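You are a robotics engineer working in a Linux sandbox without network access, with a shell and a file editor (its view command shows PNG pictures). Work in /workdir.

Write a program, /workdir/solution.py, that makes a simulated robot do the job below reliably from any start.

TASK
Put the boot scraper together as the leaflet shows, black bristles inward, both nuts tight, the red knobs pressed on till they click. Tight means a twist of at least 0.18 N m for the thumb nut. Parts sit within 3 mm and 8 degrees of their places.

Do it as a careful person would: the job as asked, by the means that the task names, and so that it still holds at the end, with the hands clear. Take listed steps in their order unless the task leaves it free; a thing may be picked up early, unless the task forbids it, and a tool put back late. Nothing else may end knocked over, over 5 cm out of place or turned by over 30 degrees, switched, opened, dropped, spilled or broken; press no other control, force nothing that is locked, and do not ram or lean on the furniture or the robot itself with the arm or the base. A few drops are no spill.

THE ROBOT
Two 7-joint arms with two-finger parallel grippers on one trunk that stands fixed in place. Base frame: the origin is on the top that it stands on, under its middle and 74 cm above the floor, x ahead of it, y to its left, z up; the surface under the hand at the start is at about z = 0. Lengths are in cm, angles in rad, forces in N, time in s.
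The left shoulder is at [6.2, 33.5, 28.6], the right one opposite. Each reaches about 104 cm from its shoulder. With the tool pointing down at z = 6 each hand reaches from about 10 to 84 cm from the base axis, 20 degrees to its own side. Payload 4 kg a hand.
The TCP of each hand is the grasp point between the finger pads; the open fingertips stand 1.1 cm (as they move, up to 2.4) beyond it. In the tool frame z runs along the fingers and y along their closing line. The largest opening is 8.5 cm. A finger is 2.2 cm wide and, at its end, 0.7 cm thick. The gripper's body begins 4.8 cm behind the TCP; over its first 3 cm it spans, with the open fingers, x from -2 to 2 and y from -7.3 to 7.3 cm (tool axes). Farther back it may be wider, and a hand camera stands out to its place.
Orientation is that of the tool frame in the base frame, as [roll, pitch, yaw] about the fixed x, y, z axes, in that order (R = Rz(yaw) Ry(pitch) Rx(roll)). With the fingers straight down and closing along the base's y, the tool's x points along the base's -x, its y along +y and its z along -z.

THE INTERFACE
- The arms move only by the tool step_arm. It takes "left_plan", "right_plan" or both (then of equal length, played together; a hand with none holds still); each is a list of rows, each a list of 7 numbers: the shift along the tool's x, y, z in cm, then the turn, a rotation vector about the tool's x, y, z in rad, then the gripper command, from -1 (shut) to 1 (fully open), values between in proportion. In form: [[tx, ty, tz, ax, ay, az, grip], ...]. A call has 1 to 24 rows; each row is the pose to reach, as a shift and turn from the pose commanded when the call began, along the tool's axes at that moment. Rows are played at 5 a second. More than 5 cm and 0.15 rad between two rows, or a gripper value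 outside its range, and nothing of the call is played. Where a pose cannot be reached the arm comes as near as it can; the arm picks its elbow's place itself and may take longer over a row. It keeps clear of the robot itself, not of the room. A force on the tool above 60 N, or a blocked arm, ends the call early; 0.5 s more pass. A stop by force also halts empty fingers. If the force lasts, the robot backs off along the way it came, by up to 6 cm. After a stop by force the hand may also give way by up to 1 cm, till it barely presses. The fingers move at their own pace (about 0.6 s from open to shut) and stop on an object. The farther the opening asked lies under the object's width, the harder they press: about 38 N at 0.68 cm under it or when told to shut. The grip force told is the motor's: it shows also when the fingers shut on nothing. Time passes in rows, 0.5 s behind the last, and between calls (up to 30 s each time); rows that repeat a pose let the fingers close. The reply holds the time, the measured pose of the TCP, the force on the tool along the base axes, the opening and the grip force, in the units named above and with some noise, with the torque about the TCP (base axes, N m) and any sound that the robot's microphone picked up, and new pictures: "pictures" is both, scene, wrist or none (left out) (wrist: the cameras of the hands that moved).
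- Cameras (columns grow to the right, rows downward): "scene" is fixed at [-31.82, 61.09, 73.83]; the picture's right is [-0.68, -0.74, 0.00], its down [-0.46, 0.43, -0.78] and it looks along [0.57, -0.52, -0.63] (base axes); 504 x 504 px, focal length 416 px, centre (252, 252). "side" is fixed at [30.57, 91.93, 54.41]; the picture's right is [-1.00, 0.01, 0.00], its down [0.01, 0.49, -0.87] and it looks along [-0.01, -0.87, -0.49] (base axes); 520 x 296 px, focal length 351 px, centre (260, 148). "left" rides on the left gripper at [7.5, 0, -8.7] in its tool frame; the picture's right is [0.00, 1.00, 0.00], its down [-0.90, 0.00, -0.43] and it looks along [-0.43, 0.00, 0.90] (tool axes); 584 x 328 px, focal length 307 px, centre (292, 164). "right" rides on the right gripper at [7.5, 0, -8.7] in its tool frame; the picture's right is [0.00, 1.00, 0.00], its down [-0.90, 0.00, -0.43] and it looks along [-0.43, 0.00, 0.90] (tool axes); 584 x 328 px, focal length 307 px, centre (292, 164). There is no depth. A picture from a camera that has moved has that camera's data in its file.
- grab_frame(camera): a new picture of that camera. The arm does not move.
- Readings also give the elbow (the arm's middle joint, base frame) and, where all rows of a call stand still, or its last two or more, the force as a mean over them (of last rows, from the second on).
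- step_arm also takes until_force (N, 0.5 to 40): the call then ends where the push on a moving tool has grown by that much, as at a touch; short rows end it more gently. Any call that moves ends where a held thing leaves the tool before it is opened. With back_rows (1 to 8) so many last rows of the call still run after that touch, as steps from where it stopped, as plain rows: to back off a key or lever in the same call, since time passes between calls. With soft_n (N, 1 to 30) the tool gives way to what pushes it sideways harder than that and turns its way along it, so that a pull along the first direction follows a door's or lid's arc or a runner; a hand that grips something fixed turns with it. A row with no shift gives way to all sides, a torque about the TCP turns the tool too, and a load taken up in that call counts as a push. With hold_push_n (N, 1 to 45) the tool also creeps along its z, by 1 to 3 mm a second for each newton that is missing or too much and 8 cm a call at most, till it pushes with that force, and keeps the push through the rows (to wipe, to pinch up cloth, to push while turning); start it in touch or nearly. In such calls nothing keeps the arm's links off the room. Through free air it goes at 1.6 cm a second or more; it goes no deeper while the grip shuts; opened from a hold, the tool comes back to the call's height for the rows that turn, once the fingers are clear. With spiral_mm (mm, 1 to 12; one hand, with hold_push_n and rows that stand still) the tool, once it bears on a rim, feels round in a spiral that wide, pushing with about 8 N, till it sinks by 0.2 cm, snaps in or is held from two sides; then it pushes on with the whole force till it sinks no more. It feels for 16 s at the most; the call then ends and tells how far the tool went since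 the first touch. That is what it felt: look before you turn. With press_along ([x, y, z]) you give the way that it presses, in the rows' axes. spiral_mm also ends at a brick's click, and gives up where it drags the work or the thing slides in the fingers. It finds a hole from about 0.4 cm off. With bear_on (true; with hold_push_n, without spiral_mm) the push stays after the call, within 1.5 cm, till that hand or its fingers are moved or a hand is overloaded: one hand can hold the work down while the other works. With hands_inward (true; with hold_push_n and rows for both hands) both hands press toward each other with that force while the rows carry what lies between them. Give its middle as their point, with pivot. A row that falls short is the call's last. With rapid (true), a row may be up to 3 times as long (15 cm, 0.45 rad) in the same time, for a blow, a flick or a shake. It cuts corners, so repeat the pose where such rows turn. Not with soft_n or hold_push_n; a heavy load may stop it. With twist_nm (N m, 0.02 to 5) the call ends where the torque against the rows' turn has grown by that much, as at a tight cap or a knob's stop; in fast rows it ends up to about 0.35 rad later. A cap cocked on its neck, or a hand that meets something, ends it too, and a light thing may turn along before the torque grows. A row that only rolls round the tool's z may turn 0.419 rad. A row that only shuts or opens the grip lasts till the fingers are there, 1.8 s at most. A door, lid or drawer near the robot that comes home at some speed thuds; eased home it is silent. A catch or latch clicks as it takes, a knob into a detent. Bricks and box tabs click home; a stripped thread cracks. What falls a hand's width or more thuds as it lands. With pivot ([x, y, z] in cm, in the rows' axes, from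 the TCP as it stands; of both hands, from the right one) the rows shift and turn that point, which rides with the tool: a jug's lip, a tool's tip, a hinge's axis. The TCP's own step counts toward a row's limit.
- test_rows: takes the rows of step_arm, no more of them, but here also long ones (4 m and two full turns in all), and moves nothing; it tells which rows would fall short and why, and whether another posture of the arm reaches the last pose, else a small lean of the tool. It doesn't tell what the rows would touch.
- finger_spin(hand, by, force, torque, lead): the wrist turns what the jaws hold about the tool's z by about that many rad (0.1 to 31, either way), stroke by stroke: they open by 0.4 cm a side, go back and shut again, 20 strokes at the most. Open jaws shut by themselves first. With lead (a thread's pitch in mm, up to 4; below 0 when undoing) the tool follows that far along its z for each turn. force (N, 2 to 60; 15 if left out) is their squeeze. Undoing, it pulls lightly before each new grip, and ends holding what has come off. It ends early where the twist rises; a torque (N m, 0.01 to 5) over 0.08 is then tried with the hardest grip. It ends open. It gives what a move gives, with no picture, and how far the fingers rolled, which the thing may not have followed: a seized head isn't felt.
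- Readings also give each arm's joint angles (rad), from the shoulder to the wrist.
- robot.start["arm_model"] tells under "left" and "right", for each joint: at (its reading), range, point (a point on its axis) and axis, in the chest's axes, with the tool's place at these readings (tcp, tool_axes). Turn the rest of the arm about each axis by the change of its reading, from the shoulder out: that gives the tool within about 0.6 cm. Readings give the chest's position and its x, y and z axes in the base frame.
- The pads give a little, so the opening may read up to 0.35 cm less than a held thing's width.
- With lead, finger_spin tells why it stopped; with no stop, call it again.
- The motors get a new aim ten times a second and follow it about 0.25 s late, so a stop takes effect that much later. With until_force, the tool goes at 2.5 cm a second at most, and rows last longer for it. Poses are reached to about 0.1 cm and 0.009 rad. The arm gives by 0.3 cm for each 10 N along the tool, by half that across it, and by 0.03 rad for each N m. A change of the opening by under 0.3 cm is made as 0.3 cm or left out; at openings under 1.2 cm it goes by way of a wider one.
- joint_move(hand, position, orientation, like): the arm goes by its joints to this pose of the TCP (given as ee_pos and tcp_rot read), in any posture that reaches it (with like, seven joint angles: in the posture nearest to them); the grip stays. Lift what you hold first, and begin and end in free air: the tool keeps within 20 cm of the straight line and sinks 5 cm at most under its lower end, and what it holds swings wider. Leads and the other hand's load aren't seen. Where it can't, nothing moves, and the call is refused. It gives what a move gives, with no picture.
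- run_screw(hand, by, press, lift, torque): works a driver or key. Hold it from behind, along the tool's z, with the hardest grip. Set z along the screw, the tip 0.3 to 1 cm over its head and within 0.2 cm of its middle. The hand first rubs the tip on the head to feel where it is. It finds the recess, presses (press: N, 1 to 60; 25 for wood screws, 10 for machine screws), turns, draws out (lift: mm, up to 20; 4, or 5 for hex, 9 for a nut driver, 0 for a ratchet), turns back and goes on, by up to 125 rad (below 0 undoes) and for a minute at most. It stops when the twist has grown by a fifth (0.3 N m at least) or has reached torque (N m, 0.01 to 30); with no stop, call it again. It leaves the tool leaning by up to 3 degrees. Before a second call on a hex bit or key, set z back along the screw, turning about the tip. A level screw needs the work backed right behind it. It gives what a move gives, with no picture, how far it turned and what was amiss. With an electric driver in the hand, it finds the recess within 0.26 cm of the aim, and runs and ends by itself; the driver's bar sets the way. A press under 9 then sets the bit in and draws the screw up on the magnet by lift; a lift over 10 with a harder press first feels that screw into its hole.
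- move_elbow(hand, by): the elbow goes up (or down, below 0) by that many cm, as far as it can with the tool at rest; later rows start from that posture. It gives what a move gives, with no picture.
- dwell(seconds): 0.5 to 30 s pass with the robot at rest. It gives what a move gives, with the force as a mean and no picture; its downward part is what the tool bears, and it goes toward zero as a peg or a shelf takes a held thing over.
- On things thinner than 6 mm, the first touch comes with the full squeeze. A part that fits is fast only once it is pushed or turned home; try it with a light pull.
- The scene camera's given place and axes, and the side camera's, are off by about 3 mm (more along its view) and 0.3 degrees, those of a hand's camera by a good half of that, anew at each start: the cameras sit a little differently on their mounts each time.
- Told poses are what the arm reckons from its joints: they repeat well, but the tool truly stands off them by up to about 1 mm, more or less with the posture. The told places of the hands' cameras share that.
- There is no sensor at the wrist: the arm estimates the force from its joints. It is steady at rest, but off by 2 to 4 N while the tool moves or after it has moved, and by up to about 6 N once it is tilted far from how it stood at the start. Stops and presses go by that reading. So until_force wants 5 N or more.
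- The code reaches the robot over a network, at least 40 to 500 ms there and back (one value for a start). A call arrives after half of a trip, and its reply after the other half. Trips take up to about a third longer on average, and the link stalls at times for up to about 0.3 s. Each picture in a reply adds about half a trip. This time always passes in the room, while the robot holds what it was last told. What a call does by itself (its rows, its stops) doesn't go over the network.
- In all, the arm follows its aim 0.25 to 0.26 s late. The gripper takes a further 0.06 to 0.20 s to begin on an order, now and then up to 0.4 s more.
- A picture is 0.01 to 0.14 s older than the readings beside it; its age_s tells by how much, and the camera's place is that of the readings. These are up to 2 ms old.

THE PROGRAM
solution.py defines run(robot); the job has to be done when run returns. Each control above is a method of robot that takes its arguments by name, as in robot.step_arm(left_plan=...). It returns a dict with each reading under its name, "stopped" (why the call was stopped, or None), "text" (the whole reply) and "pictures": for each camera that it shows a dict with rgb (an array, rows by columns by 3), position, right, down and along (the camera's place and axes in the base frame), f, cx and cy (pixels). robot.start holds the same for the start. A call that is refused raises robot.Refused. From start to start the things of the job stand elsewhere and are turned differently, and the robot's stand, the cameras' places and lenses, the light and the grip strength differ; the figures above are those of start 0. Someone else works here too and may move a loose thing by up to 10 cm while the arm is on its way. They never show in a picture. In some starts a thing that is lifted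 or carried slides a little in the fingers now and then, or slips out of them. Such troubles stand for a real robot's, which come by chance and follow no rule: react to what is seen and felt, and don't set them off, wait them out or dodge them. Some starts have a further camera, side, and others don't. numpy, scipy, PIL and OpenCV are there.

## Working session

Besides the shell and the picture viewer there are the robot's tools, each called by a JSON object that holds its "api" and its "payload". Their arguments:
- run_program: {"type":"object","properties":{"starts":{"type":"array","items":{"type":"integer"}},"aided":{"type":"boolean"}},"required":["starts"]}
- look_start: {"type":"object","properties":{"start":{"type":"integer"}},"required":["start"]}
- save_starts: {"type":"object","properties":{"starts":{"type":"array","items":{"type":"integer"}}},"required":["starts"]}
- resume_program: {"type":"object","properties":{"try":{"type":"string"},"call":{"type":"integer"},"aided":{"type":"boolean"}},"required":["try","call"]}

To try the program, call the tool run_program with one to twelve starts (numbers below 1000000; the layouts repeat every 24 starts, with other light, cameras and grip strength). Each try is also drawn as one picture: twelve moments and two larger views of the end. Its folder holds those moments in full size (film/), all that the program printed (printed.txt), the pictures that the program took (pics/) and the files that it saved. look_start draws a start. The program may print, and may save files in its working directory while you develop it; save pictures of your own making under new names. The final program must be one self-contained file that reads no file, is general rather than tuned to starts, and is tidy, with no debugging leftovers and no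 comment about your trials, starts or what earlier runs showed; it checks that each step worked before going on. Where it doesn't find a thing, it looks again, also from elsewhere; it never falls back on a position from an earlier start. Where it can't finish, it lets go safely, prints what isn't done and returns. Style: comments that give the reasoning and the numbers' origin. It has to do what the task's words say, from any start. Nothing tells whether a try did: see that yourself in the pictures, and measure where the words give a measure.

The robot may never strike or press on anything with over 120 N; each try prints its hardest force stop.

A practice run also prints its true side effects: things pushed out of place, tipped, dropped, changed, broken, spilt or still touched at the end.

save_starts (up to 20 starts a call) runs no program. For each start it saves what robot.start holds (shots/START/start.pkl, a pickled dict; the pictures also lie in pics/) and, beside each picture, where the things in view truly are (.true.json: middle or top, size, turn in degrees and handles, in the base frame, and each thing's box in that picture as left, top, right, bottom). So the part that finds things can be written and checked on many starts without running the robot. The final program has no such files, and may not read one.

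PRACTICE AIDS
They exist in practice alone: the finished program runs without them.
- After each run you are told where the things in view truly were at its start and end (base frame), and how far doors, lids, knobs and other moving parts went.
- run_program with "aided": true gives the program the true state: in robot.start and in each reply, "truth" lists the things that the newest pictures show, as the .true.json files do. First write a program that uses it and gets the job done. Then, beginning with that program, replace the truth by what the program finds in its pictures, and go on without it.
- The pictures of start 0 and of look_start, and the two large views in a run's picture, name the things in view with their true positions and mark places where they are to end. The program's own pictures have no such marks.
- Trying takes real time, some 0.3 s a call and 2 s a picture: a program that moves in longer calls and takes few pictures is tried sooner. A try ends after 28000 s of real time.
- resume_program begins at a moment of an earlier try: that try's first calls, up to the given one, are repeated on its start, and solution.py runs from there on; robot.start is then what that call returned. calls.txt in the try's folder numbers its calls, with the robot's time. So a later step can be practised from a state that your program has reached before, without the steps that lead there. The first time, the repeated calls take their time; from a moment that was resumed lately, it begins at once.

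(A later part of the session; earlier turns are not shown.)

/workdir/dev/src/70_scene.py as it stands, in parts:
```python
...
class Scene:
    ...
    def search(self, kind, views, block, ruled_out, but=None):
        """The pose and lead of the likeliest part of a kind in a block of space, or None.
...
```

{"api": "run_program", "payload": {"starts": [600,601,602,603,604,605,606,607,608,609,610,611], "aided": false}}

```text
start 600: the program ran to its end; ended at 1552 s after 883 calls; force stops 0; side effects: none; picture: runs/032_start600/film.png
truly, at the start (base frame, cm): sole brush middle [29.5, 38.4, 3.4], turned 104.0 degrees; sole brush middle [13.7, 33.9, 1.6], turned -174.0 degrees; sole brush middle [27.0, 46.0, 3.4], turned -90.0 degrees; clamp bar middle [40.0, 38.0, 3.5], turned -90.0 degrees; clamp bar middle [45.5, 38.0, 3.5], turned 90.0 degrees; side brush middle [31.1, -15.2, 2.9], turned -39.0 degrees; side brush middle [32.0, -31.8, 2.9], turned 157.0 degrees; side brush middle [41.7, -12.5, 2.9], turned 180.0 degrees; side brush middle [44.4, -25.9, 2.9], turned -142.0 degrees; thumb nut middle [12.5, -7.6, 0.8], turned 113.0 degrees; red knob middle [15.6, -21.9, 1.1], turned -69.0 degrees; thumb nut middle [12.2, -26.9, 0.8], turned -121.0 degrees; red knob middle [13.9, -12.6, 1.1], turned 131.0 degrees; boot scraper leaflet middle [61.3, 11.0, 13.3], turned -90.0 degrees; blue football shirt middle [31.6, 65.0, 4.2], its own corners (two of the hem, then the upper outer ends) [[25.2, 65.7, 0.6], [33.1, 67.4, 0.5], [34.4, 57.6, 3.0], [26.1, 70.1, 0.5]], the middle of its top edge [40.9, 59.0, 0.6], 15% lying open; small laundry basket middle [31.5, 64.5, 4.3], turned -90.0 degrees
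truly, at the end (base frame, cm): sole brush middle [34.1, 10.9, 4.6], turned 90.0 degrees; sole brush middle [34.1, 16.0, 4.6], turned -90.0 degrees; sole brush middle [34.1, 6.0, 4.6], turned -90.0 degrees; clamp bar middle [26.1, 11.0, 4.9], turned -90.0 degrees; clamp bar middle [42.0, 10.9, 4.9], turned 90.0 degrees; side brush middle [34.0, 21.9, 12.5], turned -90.0 degrees; side brush middle [34.0, 0.1, 9.1], turned 90.0 degrees; side brush middle [34.1, 21.9, 9.1], turned -90.0 degrees; side brush middle [34.0, 0.1, 12.5], turned 90.0 degrees; thumb nut middle [42.4, 11.0, 4.5], turned 117.0 degrees; red knob middle [34.0, 23.2, 15.4], turned -55.0 degrees; thumb nut middle [25.6, 11.0, 4.5], turned 158.0 degrees; red knob middle [34.0, -1.2, 15.4], turned 147.0 degrees; blue football shirt middle [31.6, 65.0, 4.2], its own corners (two of the hem, then the upper outer ends) [[25.2, 65.7, 0.6], [33.1, 67.4, 0.5], [34.4, 57.6, 3.0], [26.1, 70.1, 0.5]], the middle of its top edge [40.9, 59.0, 0.6], 15% lying open; small laundry basket middle [31.5, 64.5, 4.3], turned -90.0 degrees
Setback: something has been moved.
Setback: no clear way for the left arm.
The boot scraper is put together.

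start 601: the program ran to its end; ended at 2607 s after 1224 calls; force stops 0; side effects: none; picture: runs/032_start601/film.png
truly, at the start (base frame, cm): sole brush middle [56.7, 12.8, 3.4], turned -108.0 degrees; sole brush middle [81.5, 12.3, 3.4], turned 51.0 degrees; sole brush middle [70.7, 4.3, 3.4], turned 3.0 degrees; clamp bar middle [78.0, -10.0, 3.5], turned 180.0 degrees; clamp bar middle [78.0, -15.5, 3.5], turned 0.0 degrees; side brush middle [23.0, -0.9, 2.9], turned -178.0 degrees; side brush middle [13.5, -0.2, 2.9], turned 90.0 degrees; side brush middle [13.1, -22.3, 2.4], turned 88.0 degrees; side brush middle [11.3, -11.1, 2.9], turned -79.0 degrees; thumb nut middle [31.2, 7.8, 2.1], turned 166.0 degrees; red knob middle [19.9, 9.2, 2.3], turned -7.0 degrees; thumb nut middle [12.9, 12.1, 2.0], turned -171.0 degrees; red knob middle [9.4, 16.7, 1.1], turned -131.0 degrees; boot scraper leaflet middle [51.0, -31.3, 13.3], turned 180.0 degrees; boot scraper base middle [51.0, -4.0, 8.3], turned 180.0 degrees; boot scraper board middle [51.0, -4.0, 1.0], turned 180.0 degrees
truly, at the end (base frame, cm): sole brush middle [46.0, -4.1, 4.6], turned 180.0 degrees; sole brush middle [56.0, -3.9, 4.6], turned 0.0 degrees; sole brush middle [51.0, -4.1, 4.6], turned 0.0 degrees; clamp bar middle [51.0, -11.9, 4.9], turned 0.0 degrees; clamp bar middle [51.0, 3.9, 4.9], turned -180.0 degrees; side brush middle [61.9, -4.1, 12.5], turned -180.0 degrees; side brush middle [40.1, -4.0, 9.1], turned 0.0 degrees; side brush middle [40.1, -4.1, 12.5], turned 0.0 degrees; side brush middle [61.8, -4.0, 9.1], turned 180.0 degrees; thumb nut middle [51.0, -12.4, 4.5], turned 96.0 degrees; red knob middle [63.2, -4.0, 15.4], turned 2.0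 degrees; thumb nut middle [51.0, 4.4, 4.5], turned -27.0 degrees; red knob middle [38.8, -4.0, 15.4], turned 153.0 degrees; boot scraper leaflet middle [51.0, -31.3, 13.3], turned 180.0 degrees
Setback: something has been moved.
Setback: a thumb nut slipped from the fingers.
Setback: no clear way for the right arm.
Setback: a thumb nut slipped from the fingers.
Setback: a thumb nut slipped from the fingers.
Setback: a thumb nut slipped from the fingers.
The boot scraper is put together.

start 602: the program ran to its end; ended at 1375 s after 790 calls; force stops 0; side effects: none; picture: runs/032_start602/film.png
truly, at the start (base frame, cm): sole brush middle [23.1, 31.6, 3.4], turned -113.0 degrees; sole brush middle [27.0, 39.0, 3.4], turned -90.0 degrees; sole brush middle [27.0, 46.0, 3.4], turned -90.0 degrees; clamp bar middle [39.9, 38.0, 3.5], turned -90.0 degrees; clamp bar middle [45.5, 38.0, 3.5], turned 90.0 degrees; side brush middle [30.2, -12.5, 2.9], turned -180.0 degrees; side brush middle [38.2, -26.0, 2.9], turned -53.0 degrees; side brush middle [41.7, -12.5, 2.9], turned -180.0 degrees; side brush middle [48.6, -17.4, 2.9], turned 4.0 degrees; thumb nut middle [19.3, -34.0, 1.1], turned 137.0 degrees; red knob middle [12.3, -18.5, 1.1], turned -154.0 degrees; thumb nut middle [16.1, -12.8, 1.3], turned -35.0 degrees; red knob middle [23.8, -15.0, 2.3], turned -170.0 degrees; boot scraper base middle [34.0, 11.0, 8.3], turned -90.0 degrees; boot scraper leaflet middle [61.3, 11.0, 13.3], turned -90.0 degrees; boot scraper board middle [34.0, 11.0, 1.0], turned -90.0 degrees
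truly, at the end (base frame, cm): sole brush middle [34.0, 16.1, 4.6], turned -90.0 degrees; sole brush middle [34.1, 11.1, 4.6], turned -90.0 degrees; sole brush middle [34.1, 6.1, 4.6], turned -90.0 degrees; clamp bar middle [26.1, 11.2, 4.9], turned -90.0 degrees; clamp bar middle [41.9, 11.0, 4.9], turned 90.0 degrees; side brush middle [34.0, 22.0, 12.5], turned -90.0 degrees; side brush middle [34.0, 0.2, 9.1], turned 90.0 degrees; side brush middle [33.9, 22.0, 9.1], turned -90.0 degrees; side brush middle [34.0, 0.1, 12.5], turned 90.0 degrees; thumb nut middle [25.6, 11.1, 4.5], turned -172.0 degrees; red knob middle [34.0, -1.1, 15.4], turned -92.0 degrees; thumb nut middle [42.4, 11.1, 4.5], turned -143.0 degrees; red knob middle [34.0, 23.3, 15.4], turned -159.0 degrees; blue football shirt middle [31.6, 65.0, 4.2], its own corners (two of the hem, then the upper outer ends) [[25.2, 65.7, 0.6], [33.1, 67.4, 0.5], [34.4, 57.6, 3.0], [26.0, 70.1, 0.5]], the middle of its top edge [40.8, 59.0, 0.6], 15% lying open; small laundry basket middle [31.5, 64.5, 4.3], turned -90.0 degrees
The boot scraper is put together.

start 603: the program ran to its end; ended at 1569 s after 841 calls; force stops 0; side effects: none; picture: runs/032_start603/film.png
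truly, at the start (base frame, cm): sole brush middle [23.6, 34.9, 3.4], turned -88.0 degrees; sole brush middle [19.8, 44.3, 3.4], turned 89.0 degrees; sole brush middle [27.0, 51.0, 3.4], turned -90.0 degrees; clamp bar middle [40.0, 43.0, 3.5], turned -90.0 degrees; clamp bar middle [45.5, 43.0, 3.5], turned 90.0 degrees; side brush middle [30.2, -7.5, 2.9], turned 180.0 degrees; side brush middle [32.2, -21.2, 2.9], turned 123.0 degrees; side brush middle [40.7, -8.0, 2.9], turned 73.0 degrees; side brush middle [45.2, -24.9, 2.9], turned 152.0 degrees; thumb nut middle [18.7, -1.3, 2.0], turned 143.0 degrees; red knob middle [20.8, -22.0, 2.3], turned -166.0 degrees; thumb nut middle [13.9, -23.4, 0.8], turned -10.0 degrees; red knob middle [19.5, -10.6, 2.3], turned 48.0 degrees; boot scraper base middle [34.0, 16.0, 8.3], turned -90.0 degrees; boot scraper board middle [34.0, 16.0, 1.0], turned -90.0 degrees; boot scraper leaflet middle [61.3, 16.0, 13.3], turned -90.0 degrees
truly, at the end (base frame, cm): sole brush middle [34.2, 16.1, 4.6], turned -90.0 degrees; sole brush middle [34.2, 21.1, 4.6], turned 90.0 degrees; sole brush middle [34.2, 11.1, 4.6], turned -90.0 degrees; clamp bar middle [42.1, 16.2, 4.9], turned 90.0 degrees; clamp bar middle [26.2, 16.2, 4.9], turned -90.0 degrees; side brush middle [34.1, 27.0, 12.5], turned -90.0 degrees; side brush middle [34.1, 5.2, 12.5], turned 91.0 degrees; side brush middle [34.1, 27.0, 9.1], turned -90.0 degrees; side brush middle [34.1, 5.2, 9.1], turned 90.0 degrees; thumb nut middle [25.7, 16.1, 4.5], turned 151.0 degrees; red knob middle [34.1, 28.3, 15.4], turned -157.0 degrees; thumb nut middle [42.5, 16.1, 4.5], turned 30.0 degrees; red knob middle [34.1, 3.9, 15.4], turned 98.0 degrees; small laundry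 basket middle [31.5, 69.5, 4.3], turned -90.0 degrees
Setback: the scraper isn't where it was.
Setback: something has been moved.
The boot scraper is put together.

start 604: the program ran to its end; ended at 1532 s after 823 calls; force stops 0; side effects: none; picture: runs/032_start604/film.png
truly, at the start (base frame, cm): sole brush middle [27.0, 22.0, 3.4], turned -90.0 degrees; sole brush middle [27.0, 29.0, 3.4], turned -90.0 degrees; sole brush middle [27.0, 36.0, 3.4], turned -90.0 degrees; clamp bar middle [39.9, 28.0, 3.5], turned -90.0 degrees; clamp bar middle [45.5, 28.0, 3.5], turned 90.0 degrees; side brush middle [30.2, -22.5, 2.9], turned -180.0 degrees; side brush middle [32.4, -39.7, 2.9], turned -15.0 degrees; side brush middle [40.3, -25.9, 2.9], turned -77.0 degrees; side brush middle [48.1, -36.0, 2.9], turned -87.0 degrees; thumb nut middle [17.7, -20.0, 2.0], turned -113.0 degrees; red knob middle [23.8, -33.0, 2.3], turned 17.0 degrees; thumb nut middle [16.0, -30.6, 1.3], turned -3.0 degrees; red knob middle [18.5, -26.1, 2.3], turned 91.0 degrees; boot scraper leaflet middle [61.3, 1.0, 13.3], turned -90.0 degrees; boot scraper base middle [34.0, 1.0, 8.3], turned -90.0 degrees; boot scraper board middle [34.0, 1.0, 1.0], turned -90.0 degrees
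truly, at the end (base frame, cm): sole brush middle [34.1, 1.0, 4.6], turned -90.0 degrees; sole brush middle [34.1, 6.0, 4.6], turned -90.0 degrees; sole brush middle [33.9, -4.0, 4.6], turned 90.0 degrees; clamp bar middle [41.9, 1.0, 4.9], turned 90.0 degrees; clamp bar middle [26.1, 1.1, 4.9], turned -90.0 degrees; side brush middle [33.9, 11.9, 12.5], turned -90.0 degrees; side brush middle [33.9, -9.8, 12.5], turned 90.0 degrees; side brush middle [34.0, 11.9, 9.1], turned -90.0 degrees; side brush middle [34.0, -9.9, 9.1], turned 90.0 degrees; thumb nut middle [42.4, 1.0, 4.5], turned -56.0 degrees; red knob middle [34.0, 13.2, 15.4], turned 94.0 degrees; thumb nut middle [25.6, 1.0, 4.5], turned -50.0 degrees; red knob middle [34.0, -11.2, 15.4], turned 99.0 degrees; blue football shirt middle [31.6, 55.0, 4.2], its own corners (two of the hem, then the upper outer ends) [[25.2, 55.7, 0.6], [33.1, 57.4, 0.5], [34.4, 47.6, 3.0], [26.0, 60.1, 0.5]], the middle of its top edge [40.8, 49.0, 0.6], 15% lying open; small laundry basket middle [31.5, 54.5, 4.3], turned -90.0 degrees
Setback: a thumb nut slipped from the fingers.
The boot scraper is put together.

start 605: the program ran to its end; ended at 1366 s after 820 calls; force stops 0; side effects: none; picture: runs/032_start605/film.png
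truly, at the start (base frame, cm): sole brush middle [18.0, 3.2, 3.4], turned 168.0 degrees; sole brush middle [27.0, 29.0, 3.4], turned -90.0 degrees; sole brush middle [27.0, 36.0, 3.4], turned -90.0 degrees; clamp bar middle [40.0, 28.0, 3.5], turned -90.0 degrees; clamp bar middle [45.5, 28.0, 3.5], turned 90.0 degrees; side brush middle [33.4, -22.4, 2.9], turned 176.0 degrees; side brush middle [35.5, -38.3, 2.9], turned -178.0 degrees; side brush middle [45.9, -30.1, 2.9], turned -147.0 degrees; side brush middle [47.9, -41.4, 2.9], turned 79.0 degrees; thumb nut middle [14.9, -18.5, 0.8], turned -46.0 degrees; red knob middle [12.3, -38.0, 1.1], turned -101.0 degrees; thumb nut middle [20.9, -22.5, 2.0], turned 84.0 degrees; red knob middle [14.6, -28.5, 1.3], turned -80.0 degrees; boot scraper leaflet middle [61.3, 1.0, 13.3], turned -90.0 degrees; boot scraper base middle [34.0, 1.0, 8.3], turned -90.0 degrees; boot scraper board middle [34.0, 1.0, 1.0], turned -90.0 degrees
truly, at the end (base frame, cm): sole brush middle [33.9, -4.0, 4.6], turned 90.0 degrees; sole brush middle [34.1, 1.0, 4.6], turned -90.0 degrees; sole brush middle [34.0, 6.0, 4.6], turned -90.0 degrees; clamp bar middle [26.1, 1.1, 4.9], turned -90.0 degrees; clamp bar middle [42.0, 1.0, 4.9], turned 90.0 degrees; side brush middle [34.0, -9.8, 9.1], turned 90.0 degrees; side brush middle [34.0, -9.9, 12.5], turned 90.0 degrees; side brush middle [34.1, 11.9, 12.5], turned -90.0 degrees; side brush middle [34.0, 12.0, 9.1], turned -90.0 degrees; thumb nut middle [42.4, 1.0, 4.5], turned -47.0 degrees; red knob middle [34.0, 13.2, 15.4], turned 91.0 degrees; thumb nut middle [25.6, 1.0, 4.5], turned 7.0 degrees; red knob middle [34.0, -11.2, 15.4], turned 160.0 degrees; blue football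 shirt middle [31.6, 55.0, 4.2], its own corners (two of the hem, then the upper outer ends) [[25.2, 55.7, 0.6], [33.1, 57.4, 0.5], [34.4, 47.6, 3.0], [26.1, 60.1, 0.5]], the middle of its top edge [40.9, 49.0, 0.6], 15% lying open; small laundry basket middle [31.5, 54.5, 4.3], turned -90.0 degrees
The boot scraper is put together.

start 606: the program ran to its end; ended at 1410 s after 799 calls; force stops 0; side effects: none; picture: runs/032_start606/film.png
truly, at the start (base frame, cm): sole brush middle [13.6, 14.9, 3.0], turned -84.0 degrees; sole brush middle [27.0, 39.0, 3.4], turned -90.0 degrees; sole brush middle [27.0, 46.0, 3.4], turned -90.0 degrees; clamp bar middle [39.9, 38.0, 3.5], turned -90.0 degrees; clamp bar middle [45.5, 38.0, 3.5], turned 90.0 degrees; side brush middle [30.2, -12.5, 2.9], turned -180.0 degrees; side brush middle [35.2, -32.2, 2.9], turned 153.0 degrees; side brush middle [52.2, -20.8, 2.7], turned -43.0 degrees; side brush middle [47.7, -33.9, 2.7], turned -58.0 degrees; thumb nut middle [21.5, -10.0, 2.3], turned -90.0 degrees; red knob middle [15.8, -23.0, 1.6], turned -42.0 degrees; thumb nut middle [15.1, -31.3, 0.8], turned -56.0 degrees; red knob middle [23.2, -22.8, 2.3], turned 26.0 degrees; boot scraper leaflet middle [61.3, 11.0, 13.3], turned -90.0 degrees; boot scraper base middle [34.0, 11.0, 8.3], turned -90.0 degrees; boot scraper board middle [34.0, 11.0, 1.0], turned -90.0 degrees
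truly, at the end (base frame, cm): sole brush middle [34.1, 16.1, 4.6], turned -90.0 degrees; sole brush middle [34.0, 11.0, 4.6], turned -90.0 degrees; sole brush middle [34.1, 6.1, 4.6], turned -90.0 degrees; clamp bar middle [26.1, 11.0, 4.9], turned -90.0 degrees; clamp bar middle [42.0, 11.0, 4.9], turned 90.0 degrees; side brush middle [34.0, 0.2, 9.1], turned 90.0 degrees; side brush middle [34.0, 21.9, 9.1], turned -91.0 degrees; side brush middle [34.0, 21.9, 12.5], turned -90.0 degrees; side brush middle [34.0, 0.1, 12.5], turned 90.0 degrees; thumb nut middle [42.4, 11.0, 4.5], turned -106.0 degrees; red knob middle [34.0, -1.2, 15.4], turned 36.0 degrees; thumb nut middle [25.6, 11.0, 4.5], turned -76.0 degrees; red knob middle [34.0, 23.2, 15.4], turned -32.0 degrees; blue football shirt middle [31.6, 65.0, 4.2], its own corners (two of the hem, then the upper outer ends) [[25.2, 65.7, 0.6], [33.1, 67.4, 0.5], [34.4, 57.6, 3.0], [26.0, 70.1, 0.5]], the middle of its top edge [40.8, 59.0, 0.6], 15% lying open; small laundry basket middle [31.5, 64.5, 4.3], turned -90.0 degrees
The boot scraper is put together.

start 607: the program ran to its end; ended at 1666 s after 904 calls; force stops 0; side effects: none; picture: runs/032_start607/film.png
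truly, at the start (base frame, cm): sole brush middle [15.6, -19.6, 3.1], turned 167.0 degrees; sole brush middle [29.4, 6.1, 3.4], turned 88.0 degrees; sole brush middle [27.4, 0.2, 3.4], turned 86.0 degrees; clamp bar middle [39.9, 8.0, 3.5], turned -90.0 degrees; clamp bar middle [45.5, 8.0, 3.5], turned 90.0 degrees; side brush middle [39.1, -41.2, 2.9], turned 72.0 degrees; side brush middle [33.9, -58.0, 2.9], turned -13.0 degrees; side brush middle [48.4, -52.3, 2.9], turned -177.0 degrees; side brush middle [41.7, -56.5, 2.9], turned -180.0 degrees; thumb nut middle [14.8, -35.7, 0.8], turned -124.0 degrees; red knob middle [23.6, -58.3, 2.3], turned 159.0 degrees; thumb nut middle [18.1, -61.7, 2.0], turned -141.0 degrees; red knob middle [13.0, -60.4, 1.1], turned 130.0 degrees; boot scraper leaflet middle [61.3, -19.0, 13.3], turned -90.0 degrees; boot scraper base middle [34.0, -19.0, 8.3], turned -90.0 degrees; boot scraper board middle [34.0, -19.0, 1.0], turned -90.0 degrees
truly, at the end (base frame, cm): sole brush middle [34.1, -13.9, 4.6], turned 90.0 degrees; sole brush middle [34.1, -18.9, 4.6], turned -90.0 degrees; sole brush middle [34.1, -24.0, 4.6], turned 90.0 degrees; clamp bar middle [42.0, -18.9, 4.9], turned 90.0 degrees; clamp bar middle [26.2, -18.9, 4.9], turned -90.0 degrees; side brush middle [34.0, -29.8, 12.5], turned 89.0 degrees; side brush middle [34.0, -8.1, 12.5], turned -90.0 degrees; side brush middle [34.0, -8.0, 9.1], turned -90.0 degrees; side brush middle [34.0, -29.8, 9.1], turned 90.0 degrees; thumb nut middle [25.6, -19.0, 4.5], turned 111.0 degrees; red knob middle [34.0, -31.2, 15.4], turned -166.0 degrees; thumb nut middle [42.4, -19.0, 4.5], turned 42.0 degrees; red knob middle [34.0, -6.8, 15.4], turned 135.0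 degrees
Setback: the fingers met something on their way to a thumb nut.
Setback: a thumb nut slipped from the fingers.
The boot scraper is put together.

start 608: the program ran to its end; ended at 1531 s after 825 calls; force stops 0; side effects: none; picture: runs/032_start608/film.png
truly, at the start (base frame, cm): sole brush middle [22.0, 37.0, 3.4], turned -90.0 degrees; sole brush middle [22.0, 44.0, 3.4], turned -90.0 degrees; sole brush middle [22.1, 49.8, 3.4], turned -90.0 degrees; clamp bar middle [35.0, 43.0, 3.5], turned -90.0 degrees; clamp bar middle [40.5, 43.0, 3.5], turned 90.0 degrees; side brush middle [25.2, -7.5, 2.9], turned 180.0 degrees; side brush middle [25.2, -21.5, 2.9], turned 180.0 degrees; side brush middle [46.4, -9.4, 2.8], turned 93.0 degrees; side brush middle [33.3, -19.4, 2.9], turned 20.0 degrees; thumb nut middle [12.2, -1.5, 2.0], turned -72.0 degrees; red knob middle [13.8, -25.6, 2.3], turned 141.0 degrees; thumb nut middle [15.6, -6.3, 2.0], turned -113.0 degrees; red knob middle [7.7, -21.8, 1.1], turned -102.0 degrees; boot scraper leaflet middle [56.3, 16.0, 13.3], turned -90.0 degrees; boot scraper base middle [29.0, 16.0, 8.3], turned -90.0 degrees; boot scraper board middle [29.0, 16.0, 1.0], turned -90.0 degrees
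truly, at the end (base frame, cm): sole brush middle [29.0, 16.1, 4.6], turned -90.0 degrees; sole brush middle [29.0, 21.0, 4.6], turned -90.0 degrees; sole brush middle [29.0, 11.1, 4.6], turned -90.0 degrees; clamp bar middle [21.1, 16.1, 4.9], turned -90.0 degrees; clamp bar middle [36.9, 16.0, 4.9], turned 90.0 degrees; side brush middle [29.0, 27.0, 9.1], turned -90.0 degrees; side brush middle [29.0, 5.2, 9.1], turned 90.0 degrees; side brush middle [28.9, 5.1, 12.5], turned 90.0 degrees; side brush middle [29.0, 26.9, 12.5], turned -90.0 degrees; thumb nut middle [37.4, 16.0, 4.5], turned -23.0 degrees; red knob middle [29.0, 3.8, 15.4], turned 140.0 degrees; thumb nut middle [20.6, 16.0, 4.5], turned 26.0 degrees; red knob middle [29.0, 28.2, 15.4], turned 64.0 degrees; blue football shirt middle [26.6, 70.0, 4.2], its own corners (two of the hem, then the upper outer ends) [[20.2, 70.7, 0.6], [28.1, 72.4, 0.5], [29.4, 62.6, 3.0], [21.1, 75.1, 0.5]], the middle of its top edge [35.9, 64.0, 0.6], 15% lying open; small laundry basket middle [26.5, 69.5, 4.3], turned -90.0 degrees
Setback: something has been moved.
The boot scraper is put together.

start 609: the program ran to its end; ended at 1451 s after 833 calls; force stops 0; side effects: none; picture: runs/032_start609/film.png
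truly, at the start (base frame, cm): sole brush middle [27.0, 32.0, 3.4], turned -90.0 degrees; sole brush middle [27.0, 39.0, 3.4], turned -90.0 degrees; sole brush middle [21.6, 44.6, 3.4], turned -94.0 degrees; clamp bar middle [40.0, 38.0, 3.5], turned -90.0 degrees; clamp bar middle [45.5, 38.0, 3.5], turned 90.0 degrees; side brush middle [30.2, -12.5, 2.9], turned 180.0 degrees; side brush middle [30.2, -26.5, 2.9], turned 180.0 degrees; side brush middle [40.6, -14.7, 2.9], turned -170.0 degrees; side brush middle [39.7, -28.3, 2.9], turned 36.0 degrees; thumb nut middle [18.4, -7.3, 2.0], turned 30.0 degrees; red knob middle [23.6, -15.0, 2.3], turned 145.0 degrees; thumb nut middle [12.9, -26.0, 0.8], turned 27.0 degrees; red knob middle [13.6, -11.6, 1.1], turned 173.0 degrees; boot scraper leaflet middle [61.3, 11.0, 13.3], turned -90.0 degrees; boot scraper base middle [34.0, 11.0, 8.3], turned -90.0 degrees; boot scraper board middle [34.0, 11.0, 1.0], turned -90.0 degrees
truly, at the end (base frame, cm): sole brush middle [34.0, 15.9, 4.6], turned -90.0 degrees; sole brush middle [34.1, 5.9, 4.6], turned -90.0 degrees; sole brush middle [34.1, 11.0, 4.6], turned -90.0 degrees; clamp bar middle [26.1, 11.0, 4.9], turned -90.0 degrees; clamp bar middle [41.9, 10.9, 4.9], turned 90.0 degrees; side brush middle [34.0, 0.1, 9.1], turned 90.0 degrees; side brush middle [34.0, 21.9, 12.5], turned -90.0 degrees; side brush middle [34.1, 21.8, 9.1], turned -90.0 degrees; side brush middle [34.0, 0.1, 12.5], turned 90.0 degrees; thumb nut middle [25.6, 11.0, 4.5], turned 47.0 degrees; red knob middle [34.0, 23.2, 15.4], turned -115.0 degrees; thumb nut middle [42.4, 11.0, 4.5], turned -21.0 degrees; red knob middle [34.0, -1.2, 15.4], turned 178.0 degrees; blue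 football shirt middle [31.6, 65.0, 4.2], its own corners (two of the hem, then the upper outer ends) [[25.2, 65.7, 0.6], [33.1, 67.4, 0.5], [34.4, 57.6, 3.0], [26.1, 70.1, 0.5]], the middle of its top edge [40.9, 59.0, 0.6], 15% lying open; small laundry basket middle [31.5, 64.5, 4.3], turned -90.0 degrees
Setback: something has been moved.
The boot scraper is put together.

start 610: the program ran to its end; ended at 3726 s after 1049 calls; force stops 0; side effects: none; picture: runs/032_start610/film.png
truly, at the start (base frame, cm): sole brush middle [28.6, 25.2, 3.4], turned 93.0 degrees; sole brush middle [12.9, 14.9, 2.2], turned -167.0 degrees; sole brush middle [19.8, 35.9, 3.4], turned -113.0 degrees; clamp bar middle [39.9, 28.0, 3.5], turned -90.0 degrees; clamp bar middle [45.5, 28.0, 3.5], turned 90.0 degrees; side brush middle [49.9, -28.7, 2.9], turned -20.0 degrees; side brush middle [34.3, -32.1, 2.9], turned 29.0 degrees; side brush middle [32.4, -21.0, 2.9], turned -88.0 degrees; side brush middle [46.3, -40.1, 2.9], turned -82.0 degrees; thumb nut middle [12.4, -17.3, 0.8], turned 159.0 degrees; red knob middle [24.5, -29.6, 2.3], turned 50.0 degrees; thumb nut middle [22.2, -37.6, 2.0], turned -121.0 degrees; red knob middle [14.9, -25.2, 1.1], turned 42.0 degrees; boot scraper leaflet middle [61.3, 1.0, 13.3], turned -90.0 degrees; boot scraper base middle [34.0, 1.0, 8.3], turned -90.0 degrees; boot scraper board middle [34.0, 1.0, 1.0], turned -90.0 degrees
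truly, at the end (base frame, cm): sole brush middle [34.1, 1.0, 4.6], turned 91.0 degrees; sole brush middle [34.6, -4.5, 4.7], turned -89.0 degrees; sole brush middle [25.0, 30.9, 3.4], turned 0.0 degrees; clamp bar middle [40.0, 28.0, 3.5], turned -90.0 degrees; clamp bar middle [45.6, 28.0, 3.5], turned 90.0 degrees; side brush middle [50.0, -28.7, 2.9], turned -20.0 degrees; side brush middle [34.3, -32.1, 2.9], turned 29.0 degrees; side brush middle [32.4, -21.0, 2.9], turned -88.0 degrees; side brush middle [46.3, -40.1, 2.9], turned -82.0 degrees; thumb nut middle [12.4, -17.3, 0.8], turned 159.0 degrees; red knob middle [24.5, -29.6, 2.3], turned 50.0 degrees; thumb nut middle [22.2, -37.6, 2.0], turned -121.0 degrees; red knob middle [14.9, -25.2, 1.1], turned 42.0 degrees; blue football shirt middle [31.6, 55.0, 4.2], its own corners (two of the hem, then the upper outer ends) [[25.2, 55.7, 0.6], [33.1, 57.4, 0.5], [34.4, 47.6, 3.0], [26.0, 60.1, 0.5]], the middle of its top edge [40.8, 49.0, 0.6], 15% lying open; small laundry basket middle [31.5, 54.5, 4.3], turned -90.0 degrees
Setback: a sole brush slipped from the fingers.
Setback: a sole brush doesn't show from close by.
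Setback: the left hand met something on its way.
Setback: something has been moved.
Setback: the left hand met something on its way.
Setback: a sole brush has slid in the fingers.
Setback: the right hand met something on its way.
Setback: the right hand met something on its way.
Setback: a sole brush won't go onto its seat.
Setback: a sole brush has slid in the fingers.
Setback: the left hand met something on its way.
Setback: a sole brush won't go onto its seat.
Setback: the left hand met something on its way.
Setback: the left hand met something on its way.
Setback: a sole brush won't go onto its seat.
Not done: put on a sole brush, put on a sole brush, put on a clamp bar, put on a clamp bar, put on a thumb nut, put on a thumb nut, put on a side brush, put on a side brush, put on a side brush, put on a side brush, put on a red knob, put on a red knob.

start 611: the program ran to its end; ended at 1498 s after 826 calls; force stops 0; side effects: none; picture: runs/032_start611/film.png
truly, at the start (base frame, cm): sole brush middle [12.4, 0.2, 3.4], turned -178.0 degrees; sole brush middle [18.6, 20.7, 3.4], turned 102.0 degrees; sole brush middle [22.0, 36.0, 3.4], turned -90.0 degrees; clamp bar middle [34.9, 28.0, 3.5], turned -90.0 degrees; clamp bar middle [40.5, 28.0, 3.5], turned 90.0 degrees; side brush middle [25.2, -22.5, 2.9], turned -180.0 degrees; side brush middle [25.2, -36.5, 2.9], turned -180.0 degrees; side brush middle [36.8, -28.9, 2.9], turned -164.0 degrees; side brush middle [36.3, -44.0, 2.7], turned 41.0 degrees; thumb nut middle [7.6, -18.9, 0.8], turned -145.0 degrees; red knob middle [12.7, -40.5, 2.3], turned -122.0 degrees; thumb nut middle [9.7, -24.6, 0.8], turned -160.0 degrees; red knob middle [20.0, -39.4, 2.3], turned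 -177.0 degrees; boot scraper leaflet middle [56.3, 1.0, 13.3], turned -90.0 degrees; boot scraper base middle [29.0, 1.0, 8.3], turned -90.0 degrees; boot scraper board middle [29.0, 1.0, 1.0], turned -90.0 degrees
truly, at the end (base frame, cm): sole brush middle [28.9, -4.0, 4.6], turned 90.0 degrees; sole brush middle [28.9, 6.0, 4.6], turned 90.0 degrees; sole brush middle [29.0, 1.0, 4.6], turned -90.0 degrees; clamp bar middle [21.1, 1.0, 4.9], turned -90.0 degrees; clamp bar middle [37.0, 0.9, 4.9], turned 90.0 degrees; side brush middle [29.0, -9.9, 9.1], turned 90.0 degrees; side brush middle [29.0, 11.9, 12.5], turned -90.0 degrees; side brush middle [29.0, 11.9, 9.1], turned -90.0 degrees; side brush middle [29.0, -9.9, 12.5], turned 90.0 degrees; thumb nut middle [37.4, 1.0, 4.5], turned -142.0 degrees; red knob middle [29.0, -11.2, 15.4], turned -98.0 degrees; thumb nut middle [20.6, 1.0, 4.5], turned 134.0 degrees; red knob middle [29.0, 13.2, 15.4], turned 156.0 degrees; blue football shirt middle [26.6, 55.0, 4.2], its own corners (two of the hem, then the upper outer ends) [[20.2, 55.7, 0.6], [28.1, 57.4, 0.5], [29.4, 47.6, 3.0], [21.0, 60.1, 0.5]], the middle of its top edge [35.8, 49.0, 0.6], 15% lying open; small laundry basket middle [26.5, 54.5, 4.3], turned -90.0 degrees
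Setback: something has been moved.
The boot scraper is put together.
```

View /workdir/runs/032_start610/film.png

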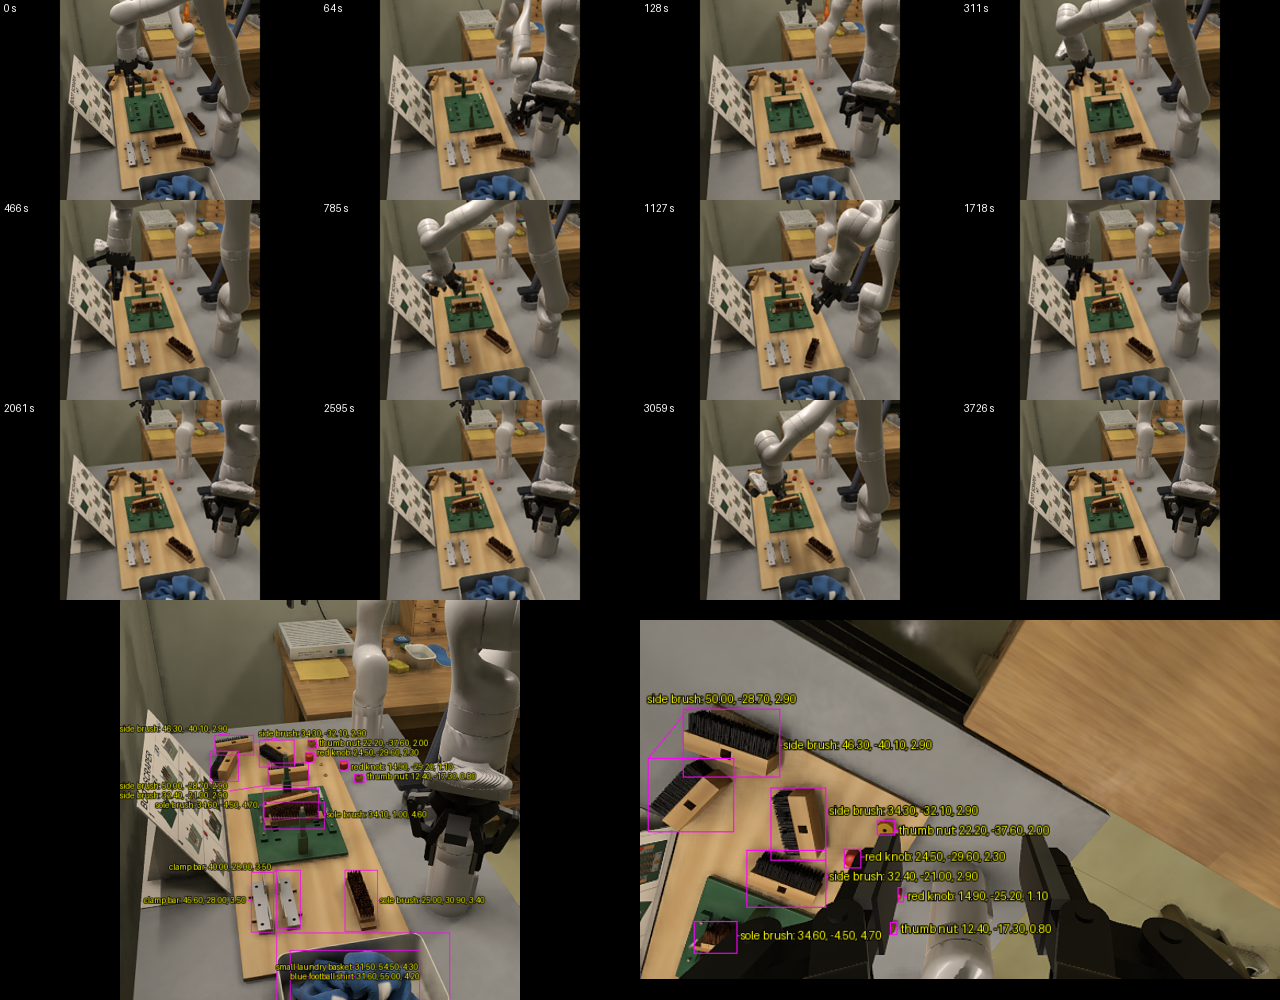

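```bash
cd /workdir; ls runs/032_start610 runs/032_start610/film; ls runs/032_start610/pics | wc -l; ls runs/032_start610/pics | head -8; wc -l runs/032_start610/calls.txt
```

```text
runs/032_start610:
calls.txt
film
film.png
pics
printed.txt
solution.py

runs/032_start610/film:
00_0s.png
01_64s.png
02_128s.png
03_311s.png
04_466s.png
05_785s.png
06_1127s.png
07_1718s.png
08_2061s.png
09_2595s.png
10_3059s.png
11_3726s.png
620
000_left.json
000_left.png
000_right.json
000_right.png
000_scene.json
000_scene.png
000_side.json
000_side.png
1049 runs/032_start610/calls.txt
```

```bash
cd /workdir; grep grab runs/032_start610/calls.txt | head -70 | awk '{printf "%s:%s ", $1,$2}'; echo; ls runs/032_start610/pics | grep png | head -60 | tr '\n' ' '; cat runs/032_start610/pics/001_*.json | head -40; cat dev/lib.py
```

```text
3:12.1 5:14.7 7:16.9 9:19.8 13:28.4 16:50.4 18:53.8 22:58.7 28:68.9 35:84.9 37:86.7 39:88.5 42:94.0 44:96.0 46:127.8 48:130.4 50:133.0 52:165.5 54:168.5 56:174.9 58:180.2 60:189.3 63:199.7 65:201.4 67:203.2 69:206.5 73:214.5 75:230.4 77:232.3 79:234.9 81:267.6 85:275.7 87:278.0 89:310.7 92:316.6 95:321.2 97:354.1 99:356.9 103:362.4 109:372.6 115:380.2 117:381.9 127:395.0 129:397.8 132:403.6 134:406.3 138:415.3 144:426.0 157:454.0 159:455.9 161:459.4 163:462.6 167:471.1 169:500.9 171:503.7 173:506.1 175:539.4 179:548.1 181:550.4 183:583.6 186:589.3 189:594.4 191:628.1 193:630.7 196:636.2 198:639.2 203:650.0 206:654.2 208:656.1 210:659.8 
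000_left.png 000_right.png 000_scene.png 000_side.png 004_left.png 007_left.png 009_left.png 012_left.png 017_right.png 021_right.png 024_right.png 028_right.png 036_right.png 046_left.png 048_left.png 051_left.png 055_right.png 057_right.png 060_right.png 062_right.png 064_right.png 067_right.png 069_right.png 072_right.png 074_right.png 077_right.png 081_left.png 083_left.png 085_left.png 087_left.png 092_right.png 095_right.png 097_right.png 099_right.png 1000_left.png 1004_left.png 1010_left.png 1022_left.png 1024_left.png 1026_left.png 1028_left.png 102_right.png 1032_right.png 1035_right.png 1037_right.png 1039_right.png 1041_right.png 1045_left.png 1047_left.png 1049_left.png 1052_right.png 1055_left.png 1057_left.png 1059_left.png 1062_left.png 1064_left.png 106_left.png 1070_right.png 1076_right.png 1081_right.png import glob,pickle,json,sys,types,numpy as np
from PIL import Image,ImageDraw
np.set_printoptions(precision=3,suppress=True,linewidth=200)
for _f in sorted(glob.glob('/workdir/dev/src/*.py')): exec(compile(open(_f).read(),_f,'exec'))
def start(s): return pickle.load(open(f'/workdir/shots/{s}/start.pkl','rb'))
def truths(s):
    T={}
    for f in sorted(glob.glob(f'/workdir/shots/{s}/pics/*.true.json')):
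        for t in json.load(open(f))['things']: T[(t['name'],tuple(t['centre']))]=t
    return list(T.values())
def true_base(T):
    l=[t for t in T if 'leaflet' in t['name']][0]
    R=turn(Z,(l['yaw']+90)*DEG); c=np.array(l['centre'])-27.3*R[:3,0]
    return shift(c[0],c[1],0)@R
TK={'sole brush':(SOLE_SHAPE,90,(0,0,2.2)),'clamp bar':(BAR_SHAPE,0,(0,.45,1.5)),'side brush':(SIDE_SHAPE,-90,(0,1.3,0)),'thumb nut':(NUT_SHAPE,0,(0,0,.8)),'red knob':(KNOB_SHAPE,0,(0,0,1.05))}
def true_pose(t):
    _,a,c=TK[t['name']]
    return shift(*t['centre'])@turn(Z,(t['yaw']+a)*DEG)@shift(*-np.array(c))
def tool_pose(d,h):
    T=shift(*d[h+'_ee_pos']); T[:3,:3]=Rotation.from_euler('xyz',d[h+'_tcp_rot']).as_matrix(); return T
def stack(ims,out,cols=1):
    rows=[ims[i:i+cols] for i in range(0,len(ims),cols)]
    W=max(sum(i.width for i in r) for r in rows); H=sum(max(i.height for i in r) for r in rows)
    M=Image.new('RGB',(W,H)); y=0
    for r in rows:
        x=0
        for i in r: M.paste(i,(x,y)); x+=i.width
        y+=max(i.height for i in r)
    M.save(out)
def outline(P,shape,s=2,crop=None):
    """picture with the shape's solid boundaries drawn"""
    H,W=P['rgb'].shape[:2]; crop=crop or (0,0,W,H)
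    u,v=np.meshgrid((np.arange(int(crop[0]*s),int(crop[2]*s))+.5)/s,(np.arange(int(crop[1]*s),int(crop[3]*s))+.5)/s)
    rays=(np.array(P['along'])+((u-P['cx'])/P['f'])[...,None]*np.array(P['right'])+((v-P['cy'])/P['f'])[...,None]*np.array(P['down'])).reshape(-1,3)
    best=np.full(len(rays),np.inf); idx=np.full(len(rays),-1)
    for k in range(len(shape)):
        e=shape[k:k+1].spans(np.array(P['position'],float),rays)[0][0]; e[e<0]=np.inf; m=e<best; best[m]=e[m]; idx[m]=k
    idx=idx.reshape(u.shape); e=np.zeros(u.shape,bool); e[1:]|=idx[1:]!=idx[:-1]; e[:,1:]|=idx[:,1:]!=idx[:,:-1]
    im=np.array(Image.fromarray(P['rgb']).crop(crop).resize(u.shape[::-1],Image.BICUBIC)); im[e]=(0,255,255)
    return Image.fromarray(im)
def load(f):
    P=pickle.load(open(f,'rb')); P['name']=f.split('runs/')[-1][:-4]; return P
def static(P,B=None):
    B=P['B'] if B is None else B
    return (TABLE_TOP+BOARD+STATION).at(B)+MAST+COLUMNS
def own(P): return fingers(min(8.5,P['read'][P['side']+'_finger_gap'])).at(tool_pose(P['read'],P['side']))
def show_fit(P,view,items,s=3,pad=14,crop=None):
    """items: (outline,pose,sight)"""
    I=Image.fromarray(P['rgb']).resize((584*s,328*s),Image.BICUBIC); d=ImageDraw.Draw(I); U=[]
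    for o,pose,sight in items:
        pts,g,off,dis,sz,sc=o.measure(pose,sight,0.3); uv=view.project(pts)[0]; U.append(uv)
        for p,k,e in zip(uv*s,dis,np.abs(off)/sc): d.ellipse([p[0]-1,p[1]-1,p[0]+1,p[1]+1],fill=(0,255,255) if k>.3 and e<2 else (255,0,255))
    if crop is None:
        u=np.concatenate(U) if U else np.zeros((0,2))
        crop=(*np.clip(u.min(0)-pad,0,[584,328]),*np.clip(u.max(0)+pad,0,[584,328])) if len(u) else (0,0,20,20)
    I=I.crop(tuple(int(c*s) for c in crop)); ImageDraw.Draw(I).text((1,1),P.get('name','')[9:],fill=(255,255,0)); return I
KN={k.name:k for k in KINDS}
class _R: pass
def replay(f,B=None):
    """scene, arm and view of a logged picture"""
    P=load(f); r=_R(); r.start=P['read']; body=Body(r); sc=Scene.__new__(Scene); sc.body=body; sc.base=P['B'] if B is None else B; sc.board=P.get('board',sc.base); sc.parts=[]; sc.failures=[]; sc.phantoms=[]
    arm=[a for a in body.arms if a.side==P['side']][0]; arm.mount=P['mount']
    for name,pose,seat,held in P['parts']:
        p=Part(KN[name],pose); p.seat=None if seat is None else SEATS[seat]; sc.parts.append(p)
        if held: arm.part=p; arm.hold=P['hold']; arm.width=arm.gap
    return P,sc,arm,View(P,sc.fixtures()+arm.shape()+arm.other.shape(),arm.mount)
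def pk(run,n): return glob.glob('/workdir/runs/%s/%03d_*.pkl'%(run,n))[0]cat: 'runs/032_start610/pics/001_*.json': No such file or directory
```

```bash
cd /workdir; export OMP_NUM_THREADS=1; cat runs/032_start610/pics/046_left.json; cat > tmp/sheet.py <<'E'
import sys,glob,re
from PIL import Image,ImageDraw
run,a,b=sys.argv[1],int(sys.argv[2]),int(sys.argv[3]); cols=int(sys.argv[4]) if len(sys.argv)>4 else 4
F=sorted((int(re.search(r'(\d+)_',f.split('/')[-1]).group(1)),f) for f in glob.glob('/workdir/runs/%s/pics/*.png'%run))
F=[f for n,f in F if a<=n<=b]; w=1500//cols; h=w*328//584
M=Image.new('RGB',(w*cols,h*((len(F)+cols-1)//cols)))
for i,f in enumerate(F):
    I=Image.open(f).convert('RGB').resize((w,h),Image.LANCZOS); ImageDraw.Draw(I).text((2,2),f.split('/')[-1],fill=(255,255,0)); M.paste(I,(i%cols*w,i//cols*h))
M.save('/workdir/tmp/sheet.png')
E
python3 tmp/sheet.py 032_start610 36 99 4
```

```text
{"position": [35.5, 46.34, 42.5], "right": [0.4937, -0.8595, 0.1323], "down": [-0.841, -0.4332, 0.3242], "along": [-0.2213, -0.2713, -0.9367], "f": 307.4, "cx": 292.0, "cy": 164.0, "age_s": 0.033}
```

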